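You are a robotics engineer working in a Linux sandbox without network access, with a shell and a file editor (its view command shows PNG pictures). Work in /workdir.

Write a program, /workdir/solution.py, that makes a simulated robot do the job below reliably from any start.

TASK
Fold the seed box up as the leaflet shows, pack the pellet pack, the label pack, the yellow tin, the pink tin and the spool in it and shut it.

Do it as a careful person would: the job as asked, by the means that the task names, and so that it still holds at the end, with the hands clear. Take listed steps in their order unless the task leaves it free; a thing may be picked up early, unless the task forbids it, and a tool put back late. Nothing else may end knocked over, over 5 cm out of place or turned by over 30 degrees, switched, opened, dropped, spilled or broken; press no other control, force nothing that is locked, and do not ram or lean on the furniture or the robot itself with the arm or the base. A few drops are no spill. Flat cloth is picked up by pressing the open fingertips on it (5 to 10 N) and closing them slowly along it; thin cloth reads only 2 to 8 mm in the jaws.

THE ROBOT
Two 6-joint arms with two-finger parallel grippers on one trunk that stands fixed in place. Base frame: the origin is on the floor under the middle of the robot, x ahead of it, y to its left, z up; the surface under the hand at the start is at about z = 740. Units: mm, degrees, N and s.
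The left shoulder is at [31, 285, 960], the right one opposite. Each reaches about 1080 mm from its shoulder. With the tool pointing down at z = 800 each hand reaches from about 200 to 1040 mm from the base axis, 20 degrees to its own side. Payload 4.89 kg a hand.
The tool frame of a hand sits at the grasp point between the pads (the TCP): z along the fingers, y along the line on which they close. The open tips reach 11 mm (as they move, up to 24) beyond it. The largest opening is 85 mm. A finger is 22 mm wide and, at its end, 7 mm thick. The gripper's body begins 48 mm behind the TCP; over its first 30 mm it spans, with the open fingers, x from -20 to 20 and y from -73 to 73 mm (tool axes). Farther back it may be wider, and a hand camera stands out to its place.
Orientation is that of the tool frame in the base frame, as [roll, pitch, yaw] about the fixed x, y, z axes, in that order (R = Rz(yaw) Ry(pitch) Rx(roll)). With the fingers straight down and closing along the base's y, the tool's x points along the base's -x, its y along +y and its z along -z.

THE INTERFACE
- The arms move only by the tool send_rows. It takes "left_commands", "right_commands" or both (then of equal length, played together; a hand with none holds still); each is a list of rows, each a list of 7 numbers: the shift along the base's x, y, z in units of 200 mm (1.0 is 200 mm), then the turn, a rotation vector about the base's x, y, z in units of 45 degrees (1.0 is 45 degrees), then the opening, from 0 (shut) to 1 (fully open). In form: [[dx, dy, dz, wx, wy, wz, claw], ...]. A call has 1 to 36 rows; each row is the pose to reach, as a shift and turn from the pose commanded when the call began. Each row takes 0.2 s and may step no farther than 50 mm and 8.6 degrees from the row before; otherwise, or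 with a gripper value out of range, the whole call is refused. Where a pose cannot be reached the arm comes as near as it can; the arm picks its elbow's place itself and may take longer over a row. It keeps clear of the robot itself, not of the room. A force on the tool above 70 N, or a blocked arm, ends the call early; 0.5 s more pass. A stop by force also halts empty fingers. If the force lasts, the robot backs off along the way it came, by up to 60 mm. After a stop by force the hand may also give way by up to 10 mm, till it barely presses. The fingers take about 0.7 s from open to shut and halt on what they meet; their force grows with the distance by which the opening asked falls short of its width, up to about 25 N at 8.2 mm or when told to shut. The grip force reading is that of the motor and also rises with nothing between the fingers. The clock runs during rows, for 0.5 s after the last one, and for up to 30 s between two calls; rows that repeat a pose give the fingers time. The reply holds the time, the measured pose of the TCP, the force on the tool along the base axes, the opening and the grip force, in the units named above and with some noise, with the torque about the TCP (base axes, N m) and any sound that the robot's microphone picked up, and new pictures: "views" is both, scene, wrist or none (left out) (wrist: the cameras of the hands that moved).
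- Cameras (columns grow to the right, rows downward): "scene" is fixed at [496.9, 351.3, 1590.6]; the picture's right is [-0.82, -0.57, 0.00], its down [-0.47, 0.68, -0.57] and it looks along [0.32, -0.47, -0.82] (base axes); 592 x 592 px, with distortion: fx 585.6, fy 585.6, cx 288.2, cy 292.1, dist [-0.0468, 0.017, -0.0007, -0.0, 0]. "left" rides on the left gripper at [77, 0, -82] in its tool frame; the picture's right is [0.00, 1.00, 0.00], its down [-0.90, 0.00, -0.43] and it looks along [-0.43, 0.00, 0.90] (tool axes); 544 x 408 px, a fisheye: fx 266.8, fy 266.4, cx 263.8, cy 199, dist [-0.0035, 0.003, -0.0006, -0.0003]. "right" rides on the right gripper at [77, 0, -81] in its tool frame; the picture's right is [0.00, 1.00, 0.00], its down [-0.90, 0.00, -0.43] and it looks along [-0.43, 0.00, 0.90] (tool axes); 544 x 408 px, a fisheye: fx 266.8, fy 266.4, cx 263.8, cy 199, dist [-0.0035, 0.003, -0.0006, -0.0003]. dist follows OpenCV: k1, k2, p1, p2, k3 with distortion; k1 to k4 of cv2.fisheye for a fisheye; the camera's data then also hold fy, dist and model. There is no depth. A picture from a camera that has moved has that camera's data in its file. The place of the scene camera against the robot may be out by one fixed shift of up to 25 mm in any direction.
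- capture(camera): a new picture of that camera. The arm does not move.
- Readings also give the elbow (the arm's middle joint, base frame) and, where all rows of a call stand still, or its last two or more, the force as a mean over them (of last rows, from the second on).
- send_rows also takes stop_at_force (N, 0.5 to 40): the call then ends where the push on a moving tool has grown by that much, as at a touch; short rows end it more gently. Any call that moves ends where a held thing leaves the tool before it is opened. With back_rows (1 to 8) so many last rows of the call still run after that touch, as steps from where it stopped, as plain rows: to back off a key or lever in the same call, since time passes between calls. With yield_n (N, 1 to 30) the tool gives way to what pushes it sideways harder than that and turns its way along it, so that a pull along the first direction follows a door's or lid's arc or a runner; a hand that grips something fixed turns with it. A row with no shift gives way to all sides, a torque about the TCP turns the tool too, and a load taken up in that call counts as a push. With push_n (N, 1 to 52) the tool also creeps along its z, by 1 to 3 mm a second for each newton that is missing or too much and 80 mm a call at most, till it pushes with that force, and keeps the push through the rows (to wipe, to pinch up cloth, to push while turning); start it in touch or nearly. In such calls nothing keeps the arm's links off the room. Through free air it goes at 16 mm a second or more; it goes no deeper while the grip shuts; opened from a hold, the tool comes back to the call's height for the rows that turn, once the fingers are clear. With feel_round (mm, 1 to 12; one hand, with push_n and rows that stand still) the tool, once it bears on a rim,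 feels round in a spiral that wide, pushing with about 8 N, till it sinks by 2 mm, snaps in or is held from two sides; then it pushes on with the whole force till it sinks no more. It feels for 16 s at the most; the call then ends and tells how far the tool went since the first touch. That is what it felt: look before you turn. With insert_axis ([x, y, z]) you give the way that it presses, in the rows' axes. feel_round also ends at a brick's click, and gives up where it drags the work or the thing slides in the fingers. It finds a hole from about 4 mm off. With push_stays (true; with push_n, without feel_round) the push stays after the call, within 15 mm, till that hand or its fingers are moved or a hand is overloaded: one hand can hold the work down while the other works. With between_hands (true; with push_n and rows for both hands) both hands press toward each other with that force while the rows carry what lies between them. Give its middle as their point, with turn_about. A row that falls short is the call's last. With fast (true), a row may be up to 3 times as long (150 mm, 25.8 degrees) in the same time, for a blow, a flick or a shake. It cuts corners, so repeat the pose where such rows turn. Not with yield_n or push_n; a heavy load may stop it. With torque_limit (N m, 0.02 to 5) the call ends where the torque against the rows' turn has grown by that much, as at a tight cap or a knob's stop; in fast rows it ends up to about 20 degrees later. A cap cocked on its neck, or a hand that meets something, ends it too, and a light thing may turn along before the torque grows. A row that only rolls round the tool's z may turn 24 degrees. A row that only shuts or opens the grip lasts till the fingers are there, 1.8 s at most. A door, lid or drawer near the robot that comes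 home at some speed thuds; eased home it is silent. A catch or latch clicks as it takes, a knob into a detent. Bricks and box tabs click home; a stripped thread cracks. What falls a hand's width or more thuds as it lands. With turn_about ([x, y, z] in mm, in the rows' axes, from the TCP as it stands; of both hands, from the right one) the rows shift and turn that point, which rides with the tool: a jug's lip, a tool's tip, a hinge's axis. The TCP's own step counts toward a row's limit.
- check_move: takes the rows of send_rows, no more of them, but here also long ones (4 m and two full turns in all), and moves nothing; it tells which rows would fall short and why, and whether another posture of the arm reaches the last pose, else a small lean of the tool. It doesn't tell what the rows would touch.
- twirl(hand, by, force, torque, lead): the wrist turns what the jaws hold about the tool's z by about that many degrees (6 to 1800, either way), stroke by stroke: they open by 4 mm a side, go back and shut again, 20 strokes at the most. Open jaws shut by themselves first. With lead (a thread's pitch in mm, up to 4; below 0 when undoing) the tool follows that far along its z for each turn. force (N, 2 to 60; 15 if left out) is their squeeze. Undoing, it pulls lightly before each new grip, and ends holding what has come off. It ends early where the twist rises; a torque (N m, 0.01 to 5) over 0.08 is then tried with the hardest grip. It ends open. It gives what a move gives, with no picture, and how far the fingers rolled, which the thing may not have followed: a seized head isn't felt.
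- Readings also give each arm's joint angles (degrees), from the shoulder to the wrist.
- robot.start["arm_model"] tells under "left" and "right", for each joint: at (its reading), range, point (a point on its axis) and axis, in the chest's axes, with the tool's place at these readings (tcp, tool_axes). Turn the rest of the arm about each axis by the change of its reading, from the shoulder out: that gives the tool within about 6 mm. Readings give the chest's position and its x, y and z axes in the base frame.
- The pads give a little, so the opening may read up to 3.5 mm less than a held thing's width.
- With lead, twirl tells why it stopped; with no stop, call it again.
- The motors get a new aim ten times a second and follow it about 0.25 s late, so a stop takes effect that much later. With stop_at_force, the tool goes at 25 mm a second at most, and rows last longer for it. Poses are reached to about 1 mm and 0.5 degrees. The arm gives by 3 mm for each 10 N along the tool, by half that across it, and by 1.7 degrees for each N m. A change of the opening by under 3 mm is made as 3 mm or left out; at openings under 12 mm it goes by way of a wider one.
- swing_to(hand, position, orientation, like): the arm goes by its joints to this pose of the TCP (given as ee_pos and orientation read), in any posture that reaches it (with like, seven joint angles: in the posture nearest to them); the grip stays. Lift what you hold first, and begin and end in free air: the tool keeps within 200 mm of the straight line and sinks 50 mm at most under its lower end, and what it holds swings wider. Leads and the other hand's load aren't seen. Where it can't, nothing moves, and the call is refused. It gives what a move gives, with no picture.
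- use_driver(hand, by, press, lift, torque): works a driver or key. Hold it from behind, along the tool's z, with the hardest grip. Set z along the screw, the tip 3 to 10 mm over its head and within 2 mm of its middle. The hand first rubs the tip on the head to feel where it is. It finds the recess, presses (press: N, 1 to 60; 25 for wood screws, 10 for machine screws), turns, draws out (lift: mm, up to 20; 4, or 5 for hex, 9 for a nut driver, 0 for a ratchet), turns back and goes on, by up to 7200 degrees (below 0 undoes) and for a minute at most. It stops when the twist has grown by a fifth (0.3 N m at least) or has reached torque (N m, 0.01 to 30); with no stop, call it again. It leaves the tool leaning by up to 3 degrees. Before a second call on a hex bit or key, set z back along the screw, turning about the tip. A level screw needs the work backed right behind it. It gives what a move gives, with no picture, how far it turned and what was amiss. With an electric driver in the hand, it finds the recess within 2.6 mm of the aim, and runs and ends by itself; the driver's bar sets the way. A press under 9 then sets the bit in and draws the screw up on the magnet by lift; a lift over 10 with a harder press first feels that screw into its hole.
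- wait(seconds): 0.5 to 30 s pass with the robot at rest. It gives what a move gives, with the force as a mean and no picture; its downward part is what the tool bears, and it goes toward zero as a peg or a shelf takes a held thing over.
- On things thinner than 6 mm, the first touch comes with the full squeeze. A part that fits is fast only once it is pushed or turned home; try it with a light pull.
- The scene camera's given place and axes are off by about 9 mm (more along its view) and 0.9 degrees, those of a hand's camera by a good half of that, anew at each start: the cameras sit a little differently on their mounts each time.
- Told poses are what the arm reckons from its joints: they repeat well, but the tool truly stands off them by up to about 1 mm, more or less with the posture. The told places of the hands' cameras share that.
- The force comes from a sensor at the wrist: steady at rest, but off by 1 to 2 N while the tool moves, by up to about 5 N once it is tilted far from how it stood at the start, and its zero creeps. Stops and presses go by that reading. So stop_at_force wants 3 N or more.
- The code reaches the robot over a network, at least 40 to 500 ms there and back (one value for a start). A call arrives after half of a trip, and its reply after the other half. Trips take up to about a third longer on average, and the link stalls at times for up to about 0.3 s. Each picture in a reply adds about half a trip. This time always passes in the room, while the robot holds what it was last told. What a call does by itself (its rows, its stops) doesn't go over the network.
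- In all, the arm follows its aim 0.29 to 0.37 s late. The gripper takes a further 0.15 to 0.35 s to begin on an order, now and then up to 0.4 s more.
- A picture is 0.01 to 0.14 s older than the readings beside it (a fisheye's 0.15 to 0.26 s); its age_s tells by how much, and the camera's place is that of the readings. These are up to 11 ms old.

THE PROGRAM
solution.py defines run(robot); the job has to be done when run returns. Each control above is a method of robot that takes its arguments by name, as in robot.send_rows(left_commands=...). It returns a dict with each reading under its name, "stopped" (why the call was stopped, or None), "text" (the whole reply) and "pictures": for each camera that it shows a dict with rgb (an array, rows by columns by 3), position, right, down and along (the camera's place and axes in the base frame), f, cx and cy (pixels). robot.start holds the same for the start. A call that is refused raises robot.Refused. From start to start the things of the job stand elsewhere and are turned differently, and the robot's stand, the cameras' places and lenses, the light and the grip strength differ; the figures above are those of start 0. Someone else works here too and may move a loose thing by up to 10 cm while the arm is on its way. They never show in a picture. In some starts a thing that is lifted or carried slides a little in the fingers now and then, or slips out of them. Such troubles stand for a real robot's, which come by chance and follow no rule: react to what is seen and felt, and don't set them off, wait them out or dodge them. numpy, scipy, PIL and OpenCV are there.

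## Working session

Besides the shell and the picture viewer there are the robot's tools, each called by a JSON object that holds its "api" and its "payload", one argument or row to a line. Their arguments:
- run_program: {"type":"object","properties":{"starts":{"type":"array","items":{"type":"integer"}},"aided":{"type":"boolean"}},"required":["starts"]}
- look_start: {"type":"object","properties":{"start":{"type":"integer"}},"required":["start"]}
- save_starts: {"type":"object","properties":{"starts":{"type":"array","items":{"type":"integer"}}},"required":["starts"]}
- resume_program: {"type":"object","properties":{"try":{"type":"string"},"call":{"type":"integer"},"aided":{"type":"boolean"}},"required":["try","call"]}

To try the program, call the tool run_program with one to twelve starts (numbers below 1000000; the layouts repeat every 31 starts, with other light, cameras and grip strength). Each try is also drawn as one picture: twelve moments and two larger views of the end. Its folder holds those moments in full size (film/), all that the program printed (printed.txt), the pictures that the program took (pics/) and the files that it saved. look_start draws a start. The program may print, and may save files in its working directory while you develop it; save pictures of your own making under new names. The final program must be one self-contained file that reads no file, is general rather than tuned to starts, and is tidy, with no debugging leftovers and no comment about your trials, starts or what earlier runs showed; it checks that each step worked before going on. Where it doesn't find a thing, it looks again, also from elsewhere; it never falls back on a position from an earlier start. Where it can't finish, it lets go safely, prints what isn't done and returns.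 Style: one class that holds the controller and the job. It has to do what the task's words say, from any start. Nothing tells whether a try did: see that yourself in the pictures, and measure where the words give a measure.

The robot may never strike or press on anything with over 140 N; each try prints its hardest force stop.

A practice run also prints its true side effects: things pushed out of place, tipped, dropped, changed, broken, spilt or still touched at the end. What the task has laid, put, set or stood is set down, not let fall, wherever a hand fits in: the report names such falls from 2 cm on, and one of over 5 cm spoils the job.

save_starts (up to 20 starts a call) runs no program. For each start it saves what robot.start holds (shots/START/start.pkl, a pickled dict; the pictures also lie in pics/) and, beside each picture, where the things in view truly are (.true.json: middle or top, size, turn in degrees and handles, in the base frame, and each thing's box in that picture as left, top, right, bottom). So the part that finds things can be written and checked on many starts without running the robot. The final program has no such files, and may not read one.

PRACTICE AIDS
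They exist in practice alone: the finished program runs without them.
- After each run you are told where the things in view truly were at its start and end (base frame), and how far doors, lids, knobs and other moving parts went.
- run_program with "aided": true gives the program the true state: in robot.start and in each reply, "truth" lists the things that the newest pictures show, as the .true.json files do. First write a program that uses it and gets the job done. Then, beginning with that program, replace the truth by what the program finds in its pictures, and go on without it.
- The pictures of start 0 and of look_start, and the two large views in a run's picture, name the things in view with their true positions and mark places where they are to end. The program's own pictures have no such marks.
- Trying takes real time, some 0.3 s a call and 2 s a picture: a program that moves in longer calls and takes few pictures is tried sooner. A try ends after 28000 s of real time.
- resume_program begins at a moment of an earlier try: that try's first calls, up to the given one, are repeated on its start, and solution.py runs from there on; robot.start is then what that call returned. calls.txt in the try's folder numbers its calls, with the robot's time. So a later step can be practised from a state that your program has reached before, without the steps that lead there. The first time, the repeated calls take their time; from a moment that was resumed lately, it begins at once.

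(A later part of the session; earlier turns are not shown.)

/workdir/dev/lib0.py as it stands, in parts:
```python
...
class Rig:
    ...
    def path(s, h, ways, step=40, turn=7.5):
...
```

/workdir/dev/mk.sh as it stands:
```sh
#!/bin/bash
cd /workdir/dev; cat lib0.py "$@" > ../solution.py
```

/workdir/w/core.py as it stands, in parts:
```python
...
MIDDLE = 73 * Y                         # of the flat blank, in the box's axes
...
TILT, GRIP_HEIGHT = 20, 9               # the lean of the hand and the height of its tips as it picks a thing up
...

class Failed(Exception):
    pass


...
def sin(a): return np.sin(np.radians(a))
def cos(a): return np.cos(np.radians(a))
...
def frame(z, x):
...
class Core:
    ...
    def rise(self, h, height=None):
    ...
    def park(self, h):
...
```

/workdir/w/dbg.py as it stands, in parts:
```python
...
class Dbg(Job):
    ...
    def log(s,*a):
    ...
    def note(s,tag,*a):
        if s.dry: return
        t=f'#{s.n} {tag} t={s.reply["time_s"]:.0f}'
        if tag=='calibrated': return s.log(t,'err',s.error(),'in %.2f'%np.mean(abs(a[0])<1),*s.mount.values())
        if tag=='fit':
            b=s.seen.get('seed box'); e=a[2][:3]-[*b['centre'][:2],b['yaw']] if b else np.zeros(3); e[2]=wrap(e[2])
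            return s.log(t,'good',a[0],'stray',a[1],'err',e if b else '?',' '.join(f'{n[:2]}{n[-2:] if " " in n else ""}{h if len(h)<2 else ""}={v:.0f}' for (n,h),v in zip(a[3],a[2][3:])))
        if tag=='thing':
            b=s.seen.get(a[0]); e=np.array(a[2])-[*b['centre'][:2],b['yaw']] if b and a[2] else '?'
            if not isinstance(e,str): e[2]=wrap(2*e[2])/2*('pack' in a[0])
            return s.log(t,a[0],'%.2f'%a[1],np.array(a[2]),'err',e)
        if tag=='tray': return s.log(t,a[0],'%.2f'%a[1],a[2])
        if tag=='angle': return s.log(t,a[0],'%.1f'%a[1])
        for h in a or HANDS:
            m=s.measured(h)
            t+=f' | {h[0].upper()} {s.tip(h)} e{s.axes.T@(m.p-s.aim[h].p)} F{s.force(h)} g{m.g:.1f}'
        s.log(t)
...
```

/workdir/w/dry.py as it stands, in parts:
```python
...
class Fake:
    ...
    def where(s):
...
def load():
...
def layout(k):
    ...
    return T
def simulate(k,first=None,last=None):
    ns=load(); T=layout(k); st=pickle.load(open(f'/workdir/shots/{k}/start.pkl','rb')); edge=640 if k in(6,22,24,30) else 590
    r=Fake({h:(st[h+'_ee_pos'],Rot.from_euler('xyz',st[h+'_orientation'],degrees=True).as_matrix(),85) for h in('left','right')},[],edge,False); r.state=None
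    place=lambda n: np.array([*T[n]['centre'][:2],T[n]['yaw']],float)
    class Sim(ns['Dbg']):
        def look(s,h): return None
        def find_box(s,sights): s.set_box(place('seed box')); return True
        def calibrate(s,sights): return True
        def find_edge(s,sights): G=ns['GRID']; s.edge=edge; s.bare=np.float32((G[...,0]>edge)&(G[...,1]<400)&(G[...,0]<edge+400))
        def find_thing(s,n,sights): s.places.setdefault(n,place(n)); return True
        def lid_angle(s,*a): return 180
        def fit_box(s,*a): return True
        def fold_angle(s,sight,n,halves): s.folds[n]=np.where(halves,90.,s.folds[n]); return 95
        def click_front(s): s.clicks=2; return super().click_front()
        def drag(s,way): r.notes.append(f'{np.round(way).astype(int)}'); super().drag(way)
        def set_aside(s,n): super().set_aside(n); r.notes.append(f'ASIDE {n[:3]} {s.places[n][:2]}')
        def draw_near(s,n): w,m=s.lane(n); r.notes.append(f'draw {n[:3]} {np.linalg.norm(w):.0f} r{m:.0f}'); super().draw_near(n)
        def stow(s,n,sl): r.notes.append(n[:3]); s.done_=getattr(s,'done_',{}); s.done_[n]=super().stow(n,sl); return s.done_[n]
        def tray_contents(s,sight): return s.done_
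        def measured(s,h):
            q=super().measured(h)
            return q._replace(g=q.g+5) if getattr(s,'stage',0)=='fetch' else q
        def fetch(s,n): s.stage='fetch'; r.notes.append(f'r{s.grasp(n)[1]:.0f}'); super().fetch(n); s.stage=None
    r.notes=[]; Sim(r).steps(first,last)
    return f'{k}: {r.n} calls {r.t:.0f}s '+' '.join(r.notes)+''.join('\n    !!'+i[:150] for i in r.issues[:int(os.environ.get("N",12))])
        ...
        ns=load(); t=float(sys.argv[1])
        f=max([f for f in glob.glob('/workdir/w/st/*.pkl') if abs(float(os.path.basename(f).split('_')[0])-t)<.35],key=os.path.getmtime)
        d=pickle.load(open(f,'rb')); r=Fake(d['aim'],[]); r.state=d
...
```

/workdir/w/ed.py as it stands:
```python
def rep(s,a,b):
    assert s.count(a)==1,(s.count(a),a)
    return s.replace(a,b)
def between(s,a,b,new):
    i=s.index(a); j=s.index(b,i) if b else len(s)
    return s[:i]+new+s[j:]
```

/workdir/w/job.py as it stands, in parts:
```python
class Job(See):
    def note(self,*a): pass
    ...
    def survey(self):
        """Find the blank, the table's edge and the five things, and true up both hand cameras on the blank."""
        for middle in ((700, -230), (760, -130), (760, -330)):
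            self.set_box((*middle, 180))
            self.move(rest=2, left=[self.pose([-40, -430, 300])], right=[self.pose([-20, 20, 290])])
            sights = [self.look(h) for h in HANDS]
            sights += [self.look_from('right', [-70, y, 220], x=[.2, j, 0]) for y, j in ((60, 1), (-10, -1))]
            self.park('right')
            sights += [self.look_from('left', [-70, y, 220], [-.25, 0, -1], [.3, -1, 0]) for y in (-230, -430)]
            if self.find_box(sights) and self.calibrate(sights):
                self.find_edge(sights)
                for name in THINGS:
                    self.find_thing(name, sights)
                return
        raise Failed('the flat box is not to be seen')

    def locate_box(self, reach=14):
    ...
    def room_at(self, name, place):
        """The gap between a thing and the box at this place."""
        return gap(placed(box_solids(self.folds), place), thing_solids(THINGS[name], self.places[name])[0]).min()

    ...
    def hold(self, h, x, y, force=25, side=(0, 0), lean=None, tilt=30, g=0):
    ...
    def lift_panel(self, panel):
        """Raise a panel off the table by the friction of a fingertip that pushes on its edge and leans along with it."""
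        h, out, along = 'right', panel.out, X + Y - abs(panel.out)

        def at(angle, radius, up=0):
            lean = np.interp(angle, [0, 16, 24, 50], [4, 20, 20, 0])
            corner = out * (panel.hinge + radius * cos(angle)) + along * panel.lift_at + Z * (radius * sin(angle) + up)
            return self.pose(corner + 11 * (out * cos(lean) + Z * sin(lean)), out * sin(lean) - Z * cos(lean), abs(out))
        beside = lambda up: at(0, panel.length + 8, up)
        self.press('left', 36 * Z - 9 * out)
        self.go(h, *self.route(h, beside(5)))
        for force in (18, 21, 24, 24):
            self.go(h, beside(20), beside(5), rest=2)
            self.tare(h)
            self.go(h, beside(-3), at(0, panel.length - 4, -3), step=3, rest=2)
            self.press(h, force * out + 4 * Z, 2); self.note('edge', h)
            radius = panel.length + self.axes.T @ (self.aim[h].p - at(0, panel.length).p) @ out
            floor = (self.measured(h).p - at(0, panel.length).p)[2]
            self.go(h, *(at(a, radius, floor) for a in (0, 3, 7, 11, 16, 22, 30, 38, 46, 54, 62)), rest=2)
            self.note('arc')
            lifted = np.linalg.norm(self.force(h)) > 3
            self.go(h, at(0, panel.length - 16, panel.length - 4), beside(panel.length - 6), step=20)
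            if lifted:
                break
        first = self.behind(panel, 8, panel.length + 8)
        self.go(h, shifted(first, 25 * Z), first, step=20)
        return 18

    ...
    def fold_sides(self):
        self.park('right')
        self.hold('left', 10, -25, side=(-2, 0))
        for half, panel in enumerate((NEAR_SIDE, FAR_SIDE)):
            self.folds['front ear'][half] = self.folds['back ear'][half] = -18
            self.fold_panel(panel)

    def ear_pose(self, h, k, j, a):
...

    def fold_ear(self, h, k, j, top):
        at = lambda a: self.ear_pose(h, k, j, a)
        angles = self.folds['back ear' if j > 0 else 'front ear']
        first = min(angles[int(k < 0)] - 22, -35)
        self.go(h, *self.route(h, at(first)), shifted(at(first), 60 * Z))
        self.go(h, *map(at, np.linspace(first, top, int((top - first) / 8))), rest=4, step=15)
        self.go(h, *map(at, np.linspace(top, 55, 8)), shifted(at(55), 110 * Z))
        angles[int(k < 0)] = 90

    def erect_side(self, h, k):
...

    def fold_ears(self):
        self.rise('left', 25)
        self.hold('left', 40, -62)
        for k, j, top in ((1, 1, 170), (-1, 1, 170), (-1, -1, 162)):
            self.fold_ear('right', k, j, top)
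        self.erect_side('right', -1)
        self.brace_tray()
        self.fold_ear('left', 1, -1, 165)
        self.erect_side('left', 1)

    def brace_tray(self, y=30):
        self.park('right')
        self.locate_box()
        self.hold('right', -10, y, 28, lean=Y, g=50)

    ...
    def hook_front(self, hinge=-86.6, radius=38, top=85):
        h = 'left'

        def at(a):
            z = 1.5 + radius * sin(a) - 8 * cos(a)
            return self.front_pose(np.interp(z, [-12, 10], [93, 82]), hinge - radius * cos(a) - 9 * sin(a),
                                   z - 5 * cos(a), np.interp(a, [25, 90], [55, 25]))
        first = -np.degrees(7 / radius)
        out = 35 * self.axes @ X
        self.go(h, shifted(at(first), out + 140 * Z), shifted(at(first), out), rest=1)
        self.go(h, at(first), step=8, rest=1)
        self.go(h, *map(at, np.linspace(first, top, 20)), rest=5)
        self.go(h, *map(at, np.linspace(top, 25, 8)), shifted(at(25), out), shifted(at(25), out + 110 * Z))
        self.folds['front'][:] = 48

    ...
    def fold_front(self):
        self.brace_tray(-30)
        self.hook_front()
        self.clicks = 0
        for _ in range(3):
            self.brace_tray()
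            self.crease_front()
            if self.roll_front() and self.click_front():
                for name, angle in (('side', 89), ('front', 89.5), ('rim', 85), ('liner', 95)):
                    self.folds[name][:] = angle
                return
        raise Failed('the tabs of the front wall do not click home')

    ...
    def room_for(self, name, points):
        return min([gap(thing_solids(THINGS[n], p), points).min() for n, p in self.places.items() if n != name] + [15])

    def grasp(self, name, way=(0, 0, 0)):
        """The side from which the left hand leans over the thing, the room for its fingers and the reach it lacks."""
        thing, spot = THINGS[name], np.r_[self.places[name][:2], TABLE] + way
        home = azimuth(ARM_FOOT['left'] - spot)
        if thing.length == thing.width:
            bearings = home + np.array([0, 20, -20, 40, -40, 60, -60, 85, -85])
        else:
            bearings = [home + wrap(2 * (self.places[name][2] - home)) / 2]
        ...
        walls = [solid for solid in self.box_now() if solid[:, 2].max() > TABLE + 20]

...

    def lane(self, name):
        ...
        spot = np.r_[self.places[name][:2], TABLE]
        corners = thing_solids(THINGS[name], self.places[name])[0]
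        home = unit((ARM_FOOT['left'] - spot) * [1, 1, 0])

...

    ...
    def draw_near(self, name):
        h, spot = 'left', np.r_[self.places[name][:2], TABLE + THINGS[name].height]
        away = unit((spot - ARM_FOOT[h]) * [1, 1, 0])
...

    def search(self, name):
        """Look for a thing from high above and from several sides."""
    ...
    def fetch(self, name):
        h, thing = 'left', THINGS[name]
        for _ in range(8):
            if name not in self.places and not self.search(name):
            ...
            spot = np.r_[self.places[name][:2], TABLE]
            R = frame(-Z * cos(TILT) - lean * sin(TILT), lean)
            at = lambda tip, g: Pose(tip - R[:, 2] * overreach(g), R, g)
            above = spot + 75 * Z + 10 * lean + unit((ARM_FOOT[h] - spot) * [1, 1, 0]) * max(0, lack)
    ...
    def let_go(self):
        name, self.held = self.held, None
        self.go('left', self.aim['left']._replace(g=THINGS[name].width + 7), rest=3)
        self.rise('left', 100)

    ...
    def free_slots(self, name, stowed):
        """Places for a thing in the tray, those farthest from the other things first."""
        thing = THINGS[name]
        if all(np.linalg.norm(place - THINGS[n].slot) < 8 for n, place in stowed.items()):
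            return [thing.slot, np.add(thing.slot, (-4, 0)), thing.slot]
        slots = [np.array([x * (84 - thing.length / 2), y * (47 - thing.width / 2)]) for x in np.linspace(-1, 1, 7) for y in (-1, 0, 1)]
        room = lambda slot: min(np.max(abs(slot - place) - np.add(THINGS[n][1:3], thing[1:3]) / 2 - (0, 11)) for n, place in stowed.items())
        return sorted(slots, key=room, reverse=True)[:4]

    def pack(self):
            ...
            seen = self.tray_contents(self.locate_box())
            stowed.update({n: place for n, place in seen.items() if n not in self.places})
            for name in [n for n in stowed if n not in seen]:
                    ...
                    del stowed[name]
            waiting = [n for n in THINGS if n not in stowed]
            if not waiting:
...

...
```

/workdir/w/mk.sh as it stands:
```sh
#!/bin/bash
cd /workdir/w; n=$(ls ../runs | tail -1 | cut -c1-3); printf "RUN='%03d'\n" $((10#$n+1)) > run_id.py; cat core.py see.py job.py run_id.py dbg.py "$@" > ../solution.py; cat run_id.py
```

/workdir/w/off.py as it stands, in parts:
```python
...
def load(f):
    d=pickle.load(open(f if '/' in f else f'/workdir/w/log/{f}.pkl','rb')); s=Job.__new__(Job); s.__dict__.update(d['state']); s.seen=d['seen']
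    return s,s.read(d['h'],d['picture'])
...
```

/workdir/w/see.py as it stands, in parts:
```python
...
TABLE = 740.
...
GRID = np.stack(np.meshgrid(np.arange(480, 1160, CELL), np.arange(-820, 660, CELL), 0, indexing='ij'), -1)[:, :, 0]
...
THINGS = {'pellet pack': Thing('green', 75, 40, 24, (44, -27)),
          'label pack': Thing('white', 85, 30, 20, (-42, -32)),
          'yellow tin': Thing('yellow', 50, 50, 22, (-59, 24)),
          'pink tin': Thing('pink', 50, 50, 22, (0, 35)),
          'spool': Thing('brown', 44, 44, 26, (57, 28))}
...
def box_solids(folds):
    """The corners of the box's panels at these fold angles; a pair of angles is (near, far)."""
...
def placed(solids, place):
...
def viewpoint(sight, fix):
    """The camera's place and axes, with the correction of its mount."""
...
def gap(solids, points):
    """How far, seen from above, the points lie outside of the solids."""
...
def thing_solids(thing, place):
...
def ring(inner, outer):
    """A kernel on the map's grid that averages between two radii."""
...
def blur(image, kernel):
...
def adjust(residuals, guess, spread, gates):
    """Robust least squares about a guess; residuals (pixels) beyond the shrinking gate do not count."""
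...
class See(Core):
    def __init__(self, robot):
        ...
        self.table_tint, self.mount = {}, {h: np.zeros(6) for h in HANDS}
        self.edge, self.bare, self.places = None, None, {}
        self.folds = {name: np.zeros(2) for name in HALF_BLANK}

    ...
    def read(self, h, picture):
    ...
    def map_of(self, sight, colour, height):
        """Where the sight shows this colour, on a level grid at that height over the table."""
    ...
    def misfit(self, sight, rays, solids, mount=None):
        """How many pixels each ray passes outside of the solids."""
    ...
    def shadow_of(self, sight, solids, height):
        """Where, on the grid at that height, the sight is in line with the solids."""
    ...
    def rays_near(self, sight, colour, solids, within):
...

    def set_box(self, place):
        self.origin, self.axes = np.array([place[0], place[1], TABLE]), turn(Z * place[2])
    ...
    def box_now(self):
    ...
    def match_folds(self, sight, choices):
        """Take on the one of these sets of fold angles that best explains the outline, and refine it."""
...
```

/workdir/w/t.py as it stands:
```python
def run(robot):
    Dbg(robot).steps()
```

```bash
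cd /workdir/w; cp job.py job_053.py; cp see.py see_053.py; cp core.py core_053.py; cat > /tmp/e.py <<'E'
from ed import *
s=open('see.py').read()
s=rep(s,"        self.edge, self.bare, self.places = None, None, {}\n","        self.edge, self.bare, self.places, self.things = None, None, {}, dict(THINGS)\n")
s=between(s,"    def find_thing(","    def set_box",'''    def fit_thing(self, thing, sight, last_place):
        """Places at which this shape fits a patch of its colour, each with the share of its outline that is borne out."""
        is_round = thing.length == thing.width
        reach = np.hypot(thing.length, 0 if is_round else thing.width) / 2
        colour, table = (self.map_of(sight, c, thing.height * .7) for c in (thing.colour, 'table'))
        if thing.colour == 'brown':
            colour[self.shadow_of(sight, self.box_now(), thing.height * .7)] = 0
        score = blur(colour, ring(0, reach * .8)) * blur(table - 2 * colour, ring(reach + 12, reach + 24))
        if score.max() < .05:
            return
        spot = GRID.reshape(-1, 3)[score.argmax(), :2]
        rays = self.rays_near(sight, 'any', thing_solids(thing, (*spot, 0)), 45)
        eye = viewpoint(sight, self.mount[sight.hand])[0]
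        scale = sight.picture['f'] / np.linalg.norm(eye - [*spot, TABLE])
        girth = scale * (thing.width * np.pi if is_round else 2 * (thing.length + thing.width))
        guesses = [((*spot, yaw), 12) for yaw in range(0, 180, 180 if is_round else 30)]
        for guess, doubt in guesses + [(last_place, 5)] * (last_place is not None):
            x, r = adjust(lambda x: self.misfit(sight, rays, thing_solids(thing, x)), guess, (20, 20, 60),
                          np.geomspace(doubt * scale, 3, 7))
            if colour[gap(thing_solids(thing, x), GRID.reshape(-1, 3)).reshape(colour.shape) < 0].mean() > .4:
                yield np.sum(abs(r) < 1.5) / girth, x

    def find_thing(self, name, sights):
        """Update the thing's place if one of the sights shows it on the table; a pack may also lie on its side."""
        flat = THINGS[name]
        shapes = {flat: 1}
        if flat.length > flat.width:
            shapes[flat._replace(width=flat.height, height=flat.width)] = .8
        fits = [(trust * support, place, thing) for thing, trust in shapes.items() for sight in sights
                for support, place in self.fit_thing(thing, sight, self.places.get(name))]
        support, place, thing = max(fits, key=lambda fit: fit[0], default=(0, None, None))
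        self.note('thing', name, support, place, thing)
        if support > .45:
            self.places[name], self.things[name] = place, thing
        return support > .45

    def tray_contents(self, sight):
        """Where, in the box's axes, the things lie that the sight shows in the tray."""
        spots = (GRID - self.origin) @ self.axes
        inside, found = (abs(spots[..., 0]) < 88) & (abs(spots[..., 1]) < 70), {}
        for name, thing in self.things.items():
            radius = thing.width / 2 - 2
            score = blur(self.map_of(sight, thing.colour, thing.height), ring(0, radius))
            if thing.colour == 'brown':
                light = self.map_of(sight, 'light', thing.height)
                score = (score > .9) * (blur(light, ring(10, radius)) - blur(light, ring(radius + 4, radius + 10)))
            score *= inside
            self.note('tray', name, score.max(), spots.reshape(-1, 3)[score.argmax(), :2])
            if score.max() > (.55 if thing.length > thing.width else .35):
                found[name] = spots[score > .8 * score.max(), :2].mean(0)
        return found

''')
open('see.py','w').write(s)

s=open('job.py').read()
s=rep(s,"for force in (18, 21, 24, 24):","for force in (21, 22, 24, 24):")
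for a in ("thing_solids(THINGS[name], self.places[name])[0]).min()","thing_solids(THINGS[n], p)","thing, spot = THINGS[name], np.r_","corners = thing_solids(THINGS[name]","TABLE + THINGS[name].height","g=THINGS[name].width + 7"):
    s=rep(s,a,a.replace('THINGS','self.things'))
s=rep(s,"h, thing = 'left', THINGS[name]\n","h = 'left'\n")
s=rep(s,"""            R = frame(-Z * cos(TILT) - lean * sin(TILT), lean)
            tip = np.r_""","""            thing, R = self.things[name], frame(-Z * cos(TILT) - lean * sin(TILT), lean)
            tip = np.r_""")
s=rep(s,'''        thing = THINGS[name]
        if all(''','''        thing = self.things[name]
        if all(''')
s=rep(s,"np.add(THINGS[n][1:3]","np.add(self.things[n][1:3]")
s=between(s,"            stowed.update({n: place","            waiting = [n for n in THINGS",'''            for name in [n for n in THINGS if n not in self.places and not (n in stowed and n in seen)]:
                self.park('right')
                if self.search(name):
                    stowed.pop(name, None)
                elif name in seen:
                    stowed[name] = seen[name]
''')
s=between(s,"    def fold_ears(self):","    def brace_tray",'''    def ears_out(self):
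        """The ears that stick out of the tray, each by the signs of its corner's x and y."""
        self.park('right')
        sight, out = self.locate_box(), []
        for (k, j) in EARS:
            name = 'back ear' if j > 0 else 'front ear'
            self.match_folds(sight, [{name: np.where([k > 0, k < 0], a, self.folds[name])} for a in (90., -20., 0., 20.)])
            out += [(k, j)] * int(self.folds[name][int(k < 0)] < 45)
        return out

    def fold_ears(self):
        out = list(EARS)
        for _ in range(2):
            if out != [LEFT_HAND_EAR]:
                self.rise('left', 25)
                self.hold('left', 40, -62)
                for corner in out:
                    if corner != LEFT_HAND_EAR:
                        self.fold_ear('right', *corner)
                self.erect_side('right', -1)
            if LEFT_HAND_EAR in out:
                self.brace_tray()
                self.fold_ear('left', *LEFT_HAND_EAR)
                self.erect_side('left', 1)
            out = self.ears_out()
            if not out:
                return
        raise Failed('an ear does not stay folded in')

''')
s=rep(s,'''    def fold_ear(self, h, k, j, top):
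        at = lambda a: self.ear_pose(h, k, j, a)
''','''    def fold_ear(self, h, k, j):
        at, top = lambda a: self.ear_pose(h, k, j, a), EARS[k, j]
''')
s=rep(s,'''        self.brace_tray(-30)
''','''        self.park('right')
        self.hold('right', -10, -30, 28, lean=Y, g=50)
''')
s=rep(s,"def brace_tray(self, y=30):","def brace_tray(self):"); s=rep(s,"-10, y, 28,","-10, 30, 28,")
s=rep(s,'''> 174):
                return''','''> 174):
                return self.park('right')''')
open('job.py','w').write(s)

s=open('core.py').read()
s=rep(s,"\n\nclass Failed","EARS = {(1, 1): 170, (-1, 1): 170, (-1, -1): 162, (1, -1): 165}\nLEFT_HAND_EAR = 1, -1\n\n\nclass Failed")
open('core.py','w').write(s)
s=open('dbg.py').read()
s=rep(s,"if b and a[2] else","if b and a[2] is not None else")
s=rep(s,"np.array(a[2]),'err',e)","a[2],'err',e,'SIDE'*(a[3] is not None and a[3]!=THINGS[a[0]]))")
open('dbg.py','w').write(s)
s=open('off.py').read()
s=rep(s,"s.__dict__.update(d['state']);","s.things=dict(THINGS); s.__dict__.update(d['state']);")
open('off.py','w').write(s)
s=open('dry.py').read()
s=rep(s,"        def lid_angle","        def match_folds(s,*a): return True\n        def lid_angle")
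open('dry.py','w').write(s)
E
PYTHONPATH=. python /tmp/e.py; cat > /tmp/v.py <<'E'
import sys,re,glob,time; sys.path.insert(0,'/workdir/w')
from off import *
for f in sorted(glob.glob('/workdir/w/log/053_*.txt')):
    txt=open(f).read(); tag=f[:-4]
    ears=re.findall(r'#(\d+) fit',txt[txt.index('=== fold_ears'):])[:2]
    o=f[-7:-4]
    for n in ears:
        s,sight=load(f'{tag}_{int(n):03d}.pkl'); s.folds['front ear'][0]=90
        s.park=lambda h:None; s.locate_box=lambda: (s.fit_box(sight) or print('nofit',end=' '),sight)[1]
        o+=f' {s.ears_out()}'
    for n in sorted(set(re.findall(r'#(\d+) tray',txt))):
        s,sight=load(f'{tag}_{int(n):03d}.pkl'); s.fit_box(sight); sc=[]
        s.note=lambda *a: sc.append('%.2f'%a[2]); r=s.tray_contents(sight)
        o+=' | '+' '.join(sc)+' '+str(int(max(np.linalg.norm(p-THINGS[k].slot) for k,p in r.items())))
    out=[]
    for n,name in re.findall(r'#(\d+) thing t=\d+ (\w+ pack)',txt):
        if n=='13': continue
        s,sight=load(f'{tag}_{int(n):03d}.pkl'); fl=THINGS[name]
        t=time.time()
        out.append('/'.join('%.2f'%max([a for a,_ in s.fit_thing(th,sight,s.places.get(name))],default=0) for th in (fl,fl._replace(width=fl.height,height=fl.width))))
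    print(o,' '.join(out))
E
python /tmp/v.py
```

```text
078 [(1, -1)] [] | 0.96 1.00 0.88 0.88 0.78 6 1.02/0.40 0.87/0.44
102 [(1, -1)] [] 
244 [(1, -1)] [] | 0.97 1.00 0.88 0.00 0.21 3 | 0.95 1.00 0.89 0.87 0.70 4 1.00/0.44 0.98/0.44 0.84/0.34 0.87/0.49
290 [(1, -1)] [] | 1.00 1.00 0.89 0.92 0.80 3 1.02/0.21 0.92/0.49
352 [(1, -1)] [] | 0.74 1.00 0.85 0.87 0.70 4 0.93/0.35 0.95/0.30 0.98/0.44 1.00/0.43 1.01/0.45 0.85/0.48
457 [(1, -1)] [] | 0.91 1.00 0.41 0.71 0.78 10 0.98/0.24 0.85/0.36 0.95/0.50
493 [(1, -1)] [] | 1.00 1.00 0.91 0.92 0.66 4 0.90/0.31 0.96/0.40 0.92/0.48
649 [(1, -1)] [] | 0.91 1.00 0.79 0.87 0.69 6 0.99/0.32 0.90/0.45 0.95/0.38 0.95/0.45
793 [(1, -1)] [] | 0.94 1.00 0.89 0.83 0.18 6 | 0.97 1.00 0.92 0.89 0.86 6 0.81/0.46 0.76/0.78 0.91/0.47
890 [(1, -1)] [] | 0.82 1.00 0.89 0.00 0.19 6 | 0.78 1.00 0.89 0.92 0.85 12 0.75/0.37 1.00/0.17 0.97/0.50
```

```bash
cd /workdir/w; python - <<'E'
from off import *
from dry import layout
for k in range(31):
    T=layout(k); b=T['seed box']; pl=[*b['centre'][:2],b['yaw']]; edge=640 if k in(6,22,24,30) else 590
    mid=placed([MIDDLE],pl)[0]; S=placed(box_solids({}),pl)
    P={n:[*T[n]['centre'][:2],T[n]['yaw']] for n in THINGS}; sol={n:thing_solids(THINGS[n],p) for n,p in P.items()}
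    g=min(gap(S,s[0]).min() for s in sol.values()); gg=min(gap(sol[a],sol[c][0]).min() for a in P for c in P if a!=c)
    th=np.array(list(P.values()))[:,:2]
    print(k,(mid[:2]-[edge,0]).round(),'xmin',int(np.vstack(S)[:,0].min()-edge),'gap',int(g),int(gg),'dy',int(th[:,1].min()-mid[1]),int(th[:,1].max()-mid[1]),'dx',int(th[:,0].min()-edge),int(th[:,0].max()-edge),'reach',int(np.linalg.norm(th-[60,420],axis=1).max()),int(np.linalg.norm(th,axis=1).max()),end=' ; ' if k%2==0 else '\n')
E
```

```text
0 [ 204. -377.] xmin 40 gap 119 28 dy 412 605 dx 161 396 reach 971 994 ; 1 [ 194. -376.] xmin 11 gap 41 45 dy 346 545 dx 82 370 reach 974 961
2 [ 145. -250.] xmin -7 gap 37 37 dy 320 524 dx 110 386 reach 965 982 ; 3 [ 209. -299.] xmin 15 gap 54 58 dy 315 547 dx 101 354 reach 971 944
4 [ 159. -352.] xmin -4 gap 30 56 dy 304 558 dx 78 390 reach 999 980 ; 5 [ 256. -236.] xmin 52 gap 3 37 dy 259 456 dx 151 392 reach 1003 982
6 [ 144. -288.] xmin -52 gap 27 45 dy 294 522 dx 126 366 reach 999 1031 ; 7 [ 121. -240.] xmin -86 gap 21 38 dy 205 459 dx 105 357 reach 996 947
8 [ 216. -214.] xmin 55 gap 9 56 dy 230 417 dx 45 448 reach 1002 1057 ; 9 [ 153. -317.] xmin -10 gap 57 62 dy 293 559 dx 48 362 reach 996 952
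10 [ 226. -292.] xmin 62 gap 53 32 dy 326 554 dx 69 303 reach 871 908 ; 11 [ 229. -201.] xmin 21 gap 70 25 dy 358 524 dx 123 347 reach 887 979
12 [ 129. -360.] xmin -50 gap 48 34 dy 350 552 dx 104 310 reach 884 911 ; 13 [ 191. -319.] xmin 5 gap 34 40 dy 300 519 dx 67 405 reach 1020 995
14 [ 174. -333.] xmin -30 gap 50 35 dy 347 608 dx 118 333 reach 922 927 ; 15 [ 142. -360.] xmin -57 gap 62 25 dy 341 557 dx 60 344 reach 966 934
16 [ 210. -305.] xmin 42 gap 65 41 dy 343 537 dx 51 354 reach 943 948 ; 17 [ 150. -139.] xmin -20 gap 29 35 dy 292 555 dx 99 324 reach 894 940
18 [ 185. -231.] xmin 31 gap 32 42 dy 324 568 dx 62 277 reach 870 872 ; 19 [ 234. -207.] xmin 39 gap 28 33 dy 355 554 dx 129 324 reach 860 967
20 [220. -51.] xmin -9 gap 16 31 dy 298 414 dx 76 298 reach 835 959 ; 21 [ 142. -295.] xmin -66 gap 65 32 dy 299 607 dx 137 390 reach 1009 980
22 [ 199. -318.] xmin -17 gap 78 44 dy 346 577 dx 57 288 reach 933 931 ; 23 [ 151. -332.] xmin -69 gap 45 36 dy 318 505 dx 205 385 reach 1011 986
24 [ 185. -274.] xmin 21 gap 53 51 dy 295 500 dx 112 344 reach 1006 984 ; 25 [ 257. -281.] xmin 58 gap 6 65 dy 210 426 dx 47 346 reach 946 937
26 [ 208. -205.] xmin 55 gap 36 56 dy 322 522 dx 69 347 reach 894 967 ; 27 [ 207. -314.] xmin -17 gap 54 33 dy 293 501 dx 78 342 reach 977 945
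28 [ 197. -175.] xmin 36 gap 40 33 dy 325 520 dx 106 330 reach 901 980 ; 29 [ 228. -244.] xmin 32 gap 62 23 dy 354 497 dx 61 392 reach 944 1014
30 [ 190. -174.] xmin -3 gap 54 44 dy 330 538 dx 77 399 reach 998 1062 ; 
```

```bash
cd /workdir/w; cat > /tmp/e.py <<'E'
from ed import *
s=open('dry.py').read()
s=rep(s,"def simulate(","""def random_layout(k,ns):
    rng=np.random.default_rng(k); edge=640 if rng.random()<.15 else 590; u=rng.uniform
    while True:
        yaw=u(-30,30)+(0 if k%10==0 else 180); mid=np.array([edge+u(120,260),u(-380,-50)])
        pl=np.r_[mid-(ns['turn']([0,0,yaw])@ns['MIDDLE'])[:2],yaw]; S=ns['placed'](ns['box_solids']({}),pl)
        T={'seed box':dict(centre=pl[:2],yaw=yaw)}; sol=[]
        for n,th in ns['THINGS'].items():
            for _ in range(200):
                p=np.array([edge+u(45,450),mid[1]+u(205,590),u(-180,180)]); so=ns['thing_solids'](th,p)
                if p[1]<420 and np.hypot(p[0]-60,p[1]-420)<1020 and np.hypot(*p[:2])<1062 and ns['gap'](S,so[0]).min()>3 and all(min(ns['gap'](so,o[0]).min(),ns['gap'](o,so[0]).min())>23 for o in sol):
                    T[n]=dict(centre=p[:2],yaw=p[2]); sol.append(so); break
        if len(T)==6: return T,edge
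def simulate(""")
s=rep(s,"ns=load(); T=layout(k); st=pickle.load(open(f'/workdir/shots/{k}/start.pkl','rb')); edge=640 if k in(6,22,24,30) else 590","ns=load(); T,edge=(layout(k),640 if k in(6,22,24,30) else 590) if k<31 else random_layout(k,ns); st=pickle.load(open(f'/workdir/shots/{k%31}/start.pkl','rb'))")
s=rep(s,"(G[...,1]<400)&(G[...,0]<edge+400))","(G[...,1]<400)&(G[...,0]<edge+400)); s.bare[ns['gap'](s.box_now()+[ns['thing_solids'](ns['THINGS'][n],place(n))[0] for n in ns['THINGS']],G.reshape(-1,3)).reshape(s.bare.shape)<8]=0")
s=rep(s,"        def lid_angle","        def log(s,*a): r.notes+=[f'FAILED {a[1]} {a[2]}']*(a[0]=='FAILED')\n        def lid_angle")
open('dry.py','w').write(s)
E
PYTHONPATH=. python /tmp/e.py; ./mk.sh t.py; time OMP_NUM_THREADS=1 N=2 python dry.py L $(seq 100 199) > /tmp/dry100.txt; grep -c . /tmp/dry100.txt; sed -E 's/\[[^]]*\]//g; s/r15 //g; s/ +/ /g' /tmp/dry100.txt | grep -B1 -E "FAILED|!!|r-|r[0-4] " | grep -v "^--" | cut -c1-190
```

```text
RUN='056'
0multiprocessing.pool.RemoteTraceback: 
"""
Traceback (most recent call last):
  File "/workdir/w/dry.py", line 130, in simulate
    r.notes=[]; Sim(r).steps(first,last)
                ~~~~~~~~~~~~^^^^^^^^^^^^
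  File "sol", line 1262, in steps
  File "/workdir/w/dry.py", line 116, in log
    def log(s,*a): r.notes+=[f'FAILED {a[1]} {a[2]}']*(a[0]=='FAILED')
                                       ~^^^
IndexError: tuple index out of range
"""

The above exception was the direct cause of the following exception:

Traceback (most recent call last):
  File "/workdir/w/dry.py", line 136, in <module>
    for o in Pool().imap(simulate,ks): print(o,flush=True)
             ~~~~~~~~~~~^^^^^^^^^^^^^
IndexError: tuple index out of range

real	0m0.403s
user	0m0.389s
sys	0m0.066s
```

```bash
cd /workdir/w; ls -la; wc -l core.py see.py job.py dbg.py dry.py; cat mk.sh; cat t.py; cat dry.py
```

```text
total 552
drwxr-xr-x 4 agent agent   4096 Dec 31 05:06 .
drwxr-xr-x 8 agent agent   4096 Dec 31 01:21 ..
-rw-r--r-- 1 agent agent   8449 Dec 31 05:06 core.py
-rw-r--r-- 1 agent agent   8363 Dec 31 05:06 core_053.py
-rw-r--r-- 1 agent agent   6496 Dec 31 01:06 core_old.py
-rw-r--r-- 1 agent agent   4954 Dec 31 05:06 dbg.py
-rw-r--r-- 1 agent agent   3087 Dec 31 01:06 dbg_old.py
-rw-r--r-- 1 agent agent   8696 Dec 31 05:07 dry.py
-rw-r--r-- 1 agent agent    183 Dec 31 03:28 ed.py
-rw-r--r-- 1 agent agent  32245 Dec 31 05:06 job.py
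-rw-r--r-- 1 agent agent  31258 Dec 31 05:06 job_053.py
-rw-r--r-- 1 agent agent  10763 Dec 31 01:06 job_old.py
-rwxr-xr-x 1 agent agent    230 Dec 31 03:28 lg.sh
drwxr-xr-x 2 agent agent  36864 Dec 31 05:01 log
-rwxr-xr-x 1 agent agent    194 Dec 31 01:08 mk.sh
-rw-r--r-- 1 agent agent   1700 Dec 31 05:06 off.py
-rw-r--r-- 1 agent agent     10 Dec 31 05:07 run_id.py
-rw-r--r-- 1 agent agent  18521 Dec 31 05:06 see.py
-rw-r--r-- 1 agent agent  17966 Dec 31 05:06 see_053.py
drwxrwxrwx 2 agent agent 290816 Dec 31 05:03 st
-rw-r--r-- 1 agent agent   1322 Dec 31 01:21 stats.py
-rwxr-xr-x 1 agent agent    334 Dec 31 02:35 sum.sh
-rw-r--r-- 1 agent agent     39 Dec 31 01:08 t.py
-rw-r--r-- 1 agent agent     57 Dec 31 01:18 t1.py
-rw-r--r-- 1 agent agent    214 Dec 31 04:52 t2.py
-rw-r--r-- 1 agent agent    826 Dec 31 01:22 tt.py
  182 core.py
  364 see.py
  637 job.py
   83 dbg.py
  141 dry.py
 1407 total
#!/bin/bash
cd /workdir/w; n=$(ls ../runs | tail -1 | cut -c1-3); printf "RUN='%03d'\n" $((10#$n+1)) > run_id.py; cat core.py see.py job.py run_id.py dbg.py "$@" > ../solution.py; cat run_id.py
def run(robot):
    Dbg(robot).steps()
"""Kinematic dry run: python dry.py [state-time]  (runs ../solution.py against a fake robot)"""
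import sys,glob,pickle,os,numpy as np,traceback
sys.path.insert(0,'/workdir/dev')
from kin import arms
from scipy.spatial.transform import Rotation as Rot
def hand_spheres(g):
    S=[]
    for s in(-1,1):
        o=g/2; tipz=np.interp(g,[0,20,50,70,85],[24,24,21,16,11])
        for x in(-5,5):
            for z in(tipz-6,tipz-18,tipz-30): S.append((x,s*(o+4),z,6.5))
        k=np.interp(g,[0,85],[50,61])
        for t in(0,.33,.66,1): S.append((0,s*((o+13)*(1-t)+k*t),(tipz-46)*(1-t)+(-62)*t,15))
        S.append((0,s*25,-65,20))
    S+=[(0,0,-90,40),(0,0,-120,40),(0,0,-150,42),(0,0,-180,42),(0,0,-210,42),(0,0,-242,46),(0,0,-265,42)]
    for y in(-10,10): S+=[(82,y,-98,22),(55,y,-112,16),(-42,y,-100,18)]
    return np.array(S,float)
def spheres(h,q,g):
    p,R,pts,axs=arms[h].fk(q); H=hand_spheres(g)
    out=[np.c_[p+H[:,:3]@R.T,H[:,3]]]
    def cap(a,b,r,e0=0,e1=0):
        d=(b-a)/np.linalg.norm(b-a); a=a-d*e0; b=b+d*e1
        n=int(np.linalg.norm(b-a)/30)+2
        out.append(np.c_[np.linspace(a,b,n),np.full(n,r)])
    w=p-242*R[:,2]
    cap(pts[4],w,44,20,0); cap(pts[3],pts[4],44,20,0); cap(pts[2],pts[3],48)
    return np.vstack(out),len(H)
class Fake:
    class Refused(Exception): pass
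    def __init__(s,aim,truth,edge=591,verbose=True):
        s.p={h:np.array(aim[h][0]) for h in aim}; s.R={h:np.array(aim[h][1]) for h in aim}; s.g={h:aim[h][2] for h in aim}
        s.q={}
        for h in aim:
            a=arms[h]; p0,R0,*_=a.fk(a.at); q=a.at
            best=None
            for d in(0,120,-120):
                q0=a.at.copy(); q0[5]=np.clip(q0[5]+d,-170,170)
                q,e=a.ik(s.p[h],s.R[h],q0,200)
                if best is None or e<best[1]-.1: best=(q,e)
            s.q[h]=best[0]
        s.truth=truth; s.t=0; s.n=0; s.edge=edge; s.start=s.reply(); s.issues=[]; s.verbose=verbose; s.dry=True
    def reply(s):
        r={'time_s':s.t,'stopped':None,'text':'time_s','truth':s.truth,'pictures':{}}
        for h in s.p:
            r[h+'_ee_pos']=list(s.p[h]); r[h+'_orientation']=list(Rot.from_matrix(s.R[h]).as_euler('xyz',degrees=True))
            r[h+'_gripper_width']=s.g[h]; r[h+'_ft_force']=[0,0,0]; r[h+'_moment']=[0,0,0]; r[h+'_finger_force']=0
        return r
    def where(s):
        f=sys._getframe(); out=[]
        while f:
            c=f.f_code
            if c.co_filename=='sol' and c.co_name not in('move','go','nudge','steps'):
                a=[f.f_locals.get(v) for v in c.co_varnames[1:c.co_argcount]]
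                a=[getattr(v,'name',v) for v in a]
                out.append(f'{c.co_name}('+','.join(str(v)[:9] for v in a if isinstance(v,(int,str)))+f'):{f.f_lineno}')
            f=f.f_back
        return ' < '.join(out)
    def send_rows(s,left_commands=None,right_commands=None,**kw):
        s.n+=1; cmd={h:c for h,c in(('left',left_commands),('right',right_commands)) if c}
        p0,R0=dict(s.p),dict(s.R); gap=(999,); low=(999,); miss=(0,)
        for i in range(len(next(iter(cmd.values())))):
            for h,c in cmd.items():
                r=np.array(c[i]); p=p0[h]+200*r[:3]; R=Rot.from_rotvec(45*r[3:6],degrees=True).as_matrix()@R0[h]
                if np.linalg.norm(p-s.p[h])>50 or Rot.from_matrix(R@s.R[h].T).magnitude()>np.radians(8.6) or not 0<=r[6]<=1: print('REFUSED',s.where())
                s.p[h],s.R[h],s.g[h]=p,R,85*r[6]
                s.q[h],e=arms[h].ik(p,R,s.q[h],30); miss=max(miss,(round(float(e),1),h,i,tuple(s.q[h].round().tolist())))
                w=p-242*R[:,2]-[60,420 if h=='left' else -420,0]
                if np.hypot(*w[:2])>878: miss=max(miss,(round(np.hypot(*w[:2])),h,i,'far'))
            (A,n),(B,_)=[spheres(h,s.q[h],s.g[h]) for h in('left','right')]
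            D=np.linalg.norm(A[:,None,:3]-B[None,:,:3],axis=2)-A[:,3:]-B[:,3]
            a,b=np.unravel_index(D.argmin(),D.shape); gap=min(gap,(round(D.min()),i,int(a),int(b)))
            for h,S in(('L',A),('R',B)):
                body=np.ones(len(S),bool); body[[0,1,2,3,4,5,11,12,13,14,15,16]]=False
                dz=np.hypot(np.maximum(s.edge-S[:,0],0),np.maximum(S[:,2]-740,0))-S[:,3]
                dz[~body]=999; low=min(low,(round(dz.min()),h,i,int(dz.argmin())))
            s.t+=.2
        s.t+=.8
        msg=(f' GAP{gap}' if gap[0]<int(os.environ.get('G',-5)) else '')+(f' LOW{low}' if low[0]<5 else '')+(f' MISS{miss}' if miss[0]>1 else '')
        if msg:
            s.issues.append(msg+' '+s.where())
            if s.verbose: print('!!',s.issues[-1])
        return s.reply()
    def capture(s,camera): r=s.reply(); r['pictures']={camera:None}; return r
    def wait(s,seconds): s.t+=seconds; return s.reply()
def load():
    ns={'__name__':'sol'}; exec(compile(open('/workdir/solution.py').read(),'sol','exec'),ns); return ns
def layout(k):
    import json
    T={}
    for c in('scene','left','right'):
        for t in json.load(open(f'/workdir/shots/{k}/pics/000_{c}.true.json'))['things']: T[t['name']]=t
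    return T
def random_layout(k,ns):
    rng=np.random.default_rng(k); edge=640 if rng.random()<.15 else 590; u=rng.uniform
    while True:
        yaw=u(-30,30)+(0 if k%10==0 else 180); mid=np.array([edge+u(120,260),u(-380,-50)])
        pl=np.r_[mid-(ns['turn']([0,0,yaw])@ns['MIDDLE'])[:2],yaw]; S=ns['placed'](ns['box_solids']({}),pl)
        T={'seed box':dict(centre=pl[:2],yaw=yaw)}; sol=[]
        for n,th in ns['THINGS'].items():
            for _ in range(200):
                p=np.array([edge+u(45,450),mid[1]+u(205,590),u(-180,180)]); so=ns['thing_solids'](th,p)
                if p[1]<420 and np.hypot(p[0]-60,p[1]-420)<1020 and np.hypot(*p[:2])<1062 and ns['gap'](S,so[0]).min()>3 and all(min(ns['gap'](so,o[0]).min(),ns['gap'](o,so[0]).min())>23 for o in sol):
                    T[n]=dict(centre=p[:2],yaw=p[2]); sol.append(so); break
        if len(T)==6: return T,edge
def simulate(k,first=None,last=None):
    ns=load(); T,edge=(layout(k),640 if k in(6,22,24,30) else 590) if k<31 else random_layout(k,ns); st=pickle.load(open(f'/workdir/shots/{k%31}/start.pkl','rb'))
    r=Fake({h:(st[h+'_ee_pos'],Rot.from_euler('xyz',st[h+'_orientation'],degrees=True).as_matrix(),85) for h in('left','right')},[],edge,False); r.state=None
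    place=lambda n: np.array([*T[n]['centre'][:2],T[n]['yaw']],float)
    class Sim(ns['Dbg']):
        def look(s,h): return None
        def find_box(s,sights): s.set_box(place('seed box')); return True
        def calibrate(s,sights): return True
        def find_edge(s,sights): G=ns['GRID']; s.edge=edge; s.bare=np.float32((G[...,0]>edge)&(G[...,1]<400)&(G[...,0]<edge+400)); s.bare[ns['gap'](s.box_now()+[ns['thing_solids'](ns['THINGS'][n],place(n))[0] for n in ns['THINGS']],G.reshape(-1,3)).reshape(s.bare.shape)<8]=0
        def find_thing(s,n,sights): s.places.setdefault(n,place(n)); return True
        def match_folds(s,*a): return True
        def log(s,*a): r.notes+=[f'FAILED {a[1]} {a[2]}']*(a[0]=='FAILED')
        def lid_angle(s,*a): return 180
        def fit_box(s,*a): return True
        def fold_angle(s,sight,n,halves): s.folds[n]=np.where(halves,90.,s.folds[n]); return 95
        def click_front(s): s.clicks=2; return super().click_front()
        def drag(s,way): r.notes.append(f'{np.round(way).astype(int)}'); super().drag(way)
        def set_aside(s,n): super().set_aside(n); r.notes.append(f'ASIDE {n[:3]} {s.places[n][:2]}')
        def draw_near(s,n): w,m=s.lane(n); r.notes.append(f'draw {n[:3]} {np.linalg.norm(w):.0f} r{m:.0f}'); super().draw_near(n)
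        def stow(s,n,sl): r.notes.append(n[:3]); s.done_=getattr(s,'done_',{}); s.done_[n]=super().stow(n,sl); return s.done_[n]
        def tray_contents(s,sight): return s.done_
        def measured(s,h):
            q=super().measured(h)
            return q._replace(g=q.g+5) if getattr(s,'stage',0)=='fetch' else q
        def fetch(s,n): s.stage='fetch'; r.notes.append(f'r{s.grasp(n)[1]:.0f}'); super().fetch(n); s.stage=None
    r.notes=[]; Sim(r).steps(first,last)
    return f'{k}: {r.n} calls {r.t:.0f}s '+' '.join(r.notes)+''.join('\n    !!'+i[:150] for i in r.issues[:int(os.environ.get("N",12))])
if __name__=='__main__':
    if sys.argv[1]=='L':
        from multiprocessing import Pool
        ks=list(map(int,sys.argv[2:])) or range(31)
        for o in Pool().imap(simulate,ks): print(o,flush=True)
    else:
        ns=load(); t=float(sys.argv[1])
        f=max([f for f in glob.glob('/workdir/w/st/*.pkl') if abs(float(os.path.basename(f).split('_')[0])-t)<.35],key=os.path.getmtime)
        d=pickle.load(open(f,'rb')); r=Fake(d['aim'],[]); r.state=d
        ns['run'](r); print('dry done',r.n,'calls',round(r.t),'s')
```

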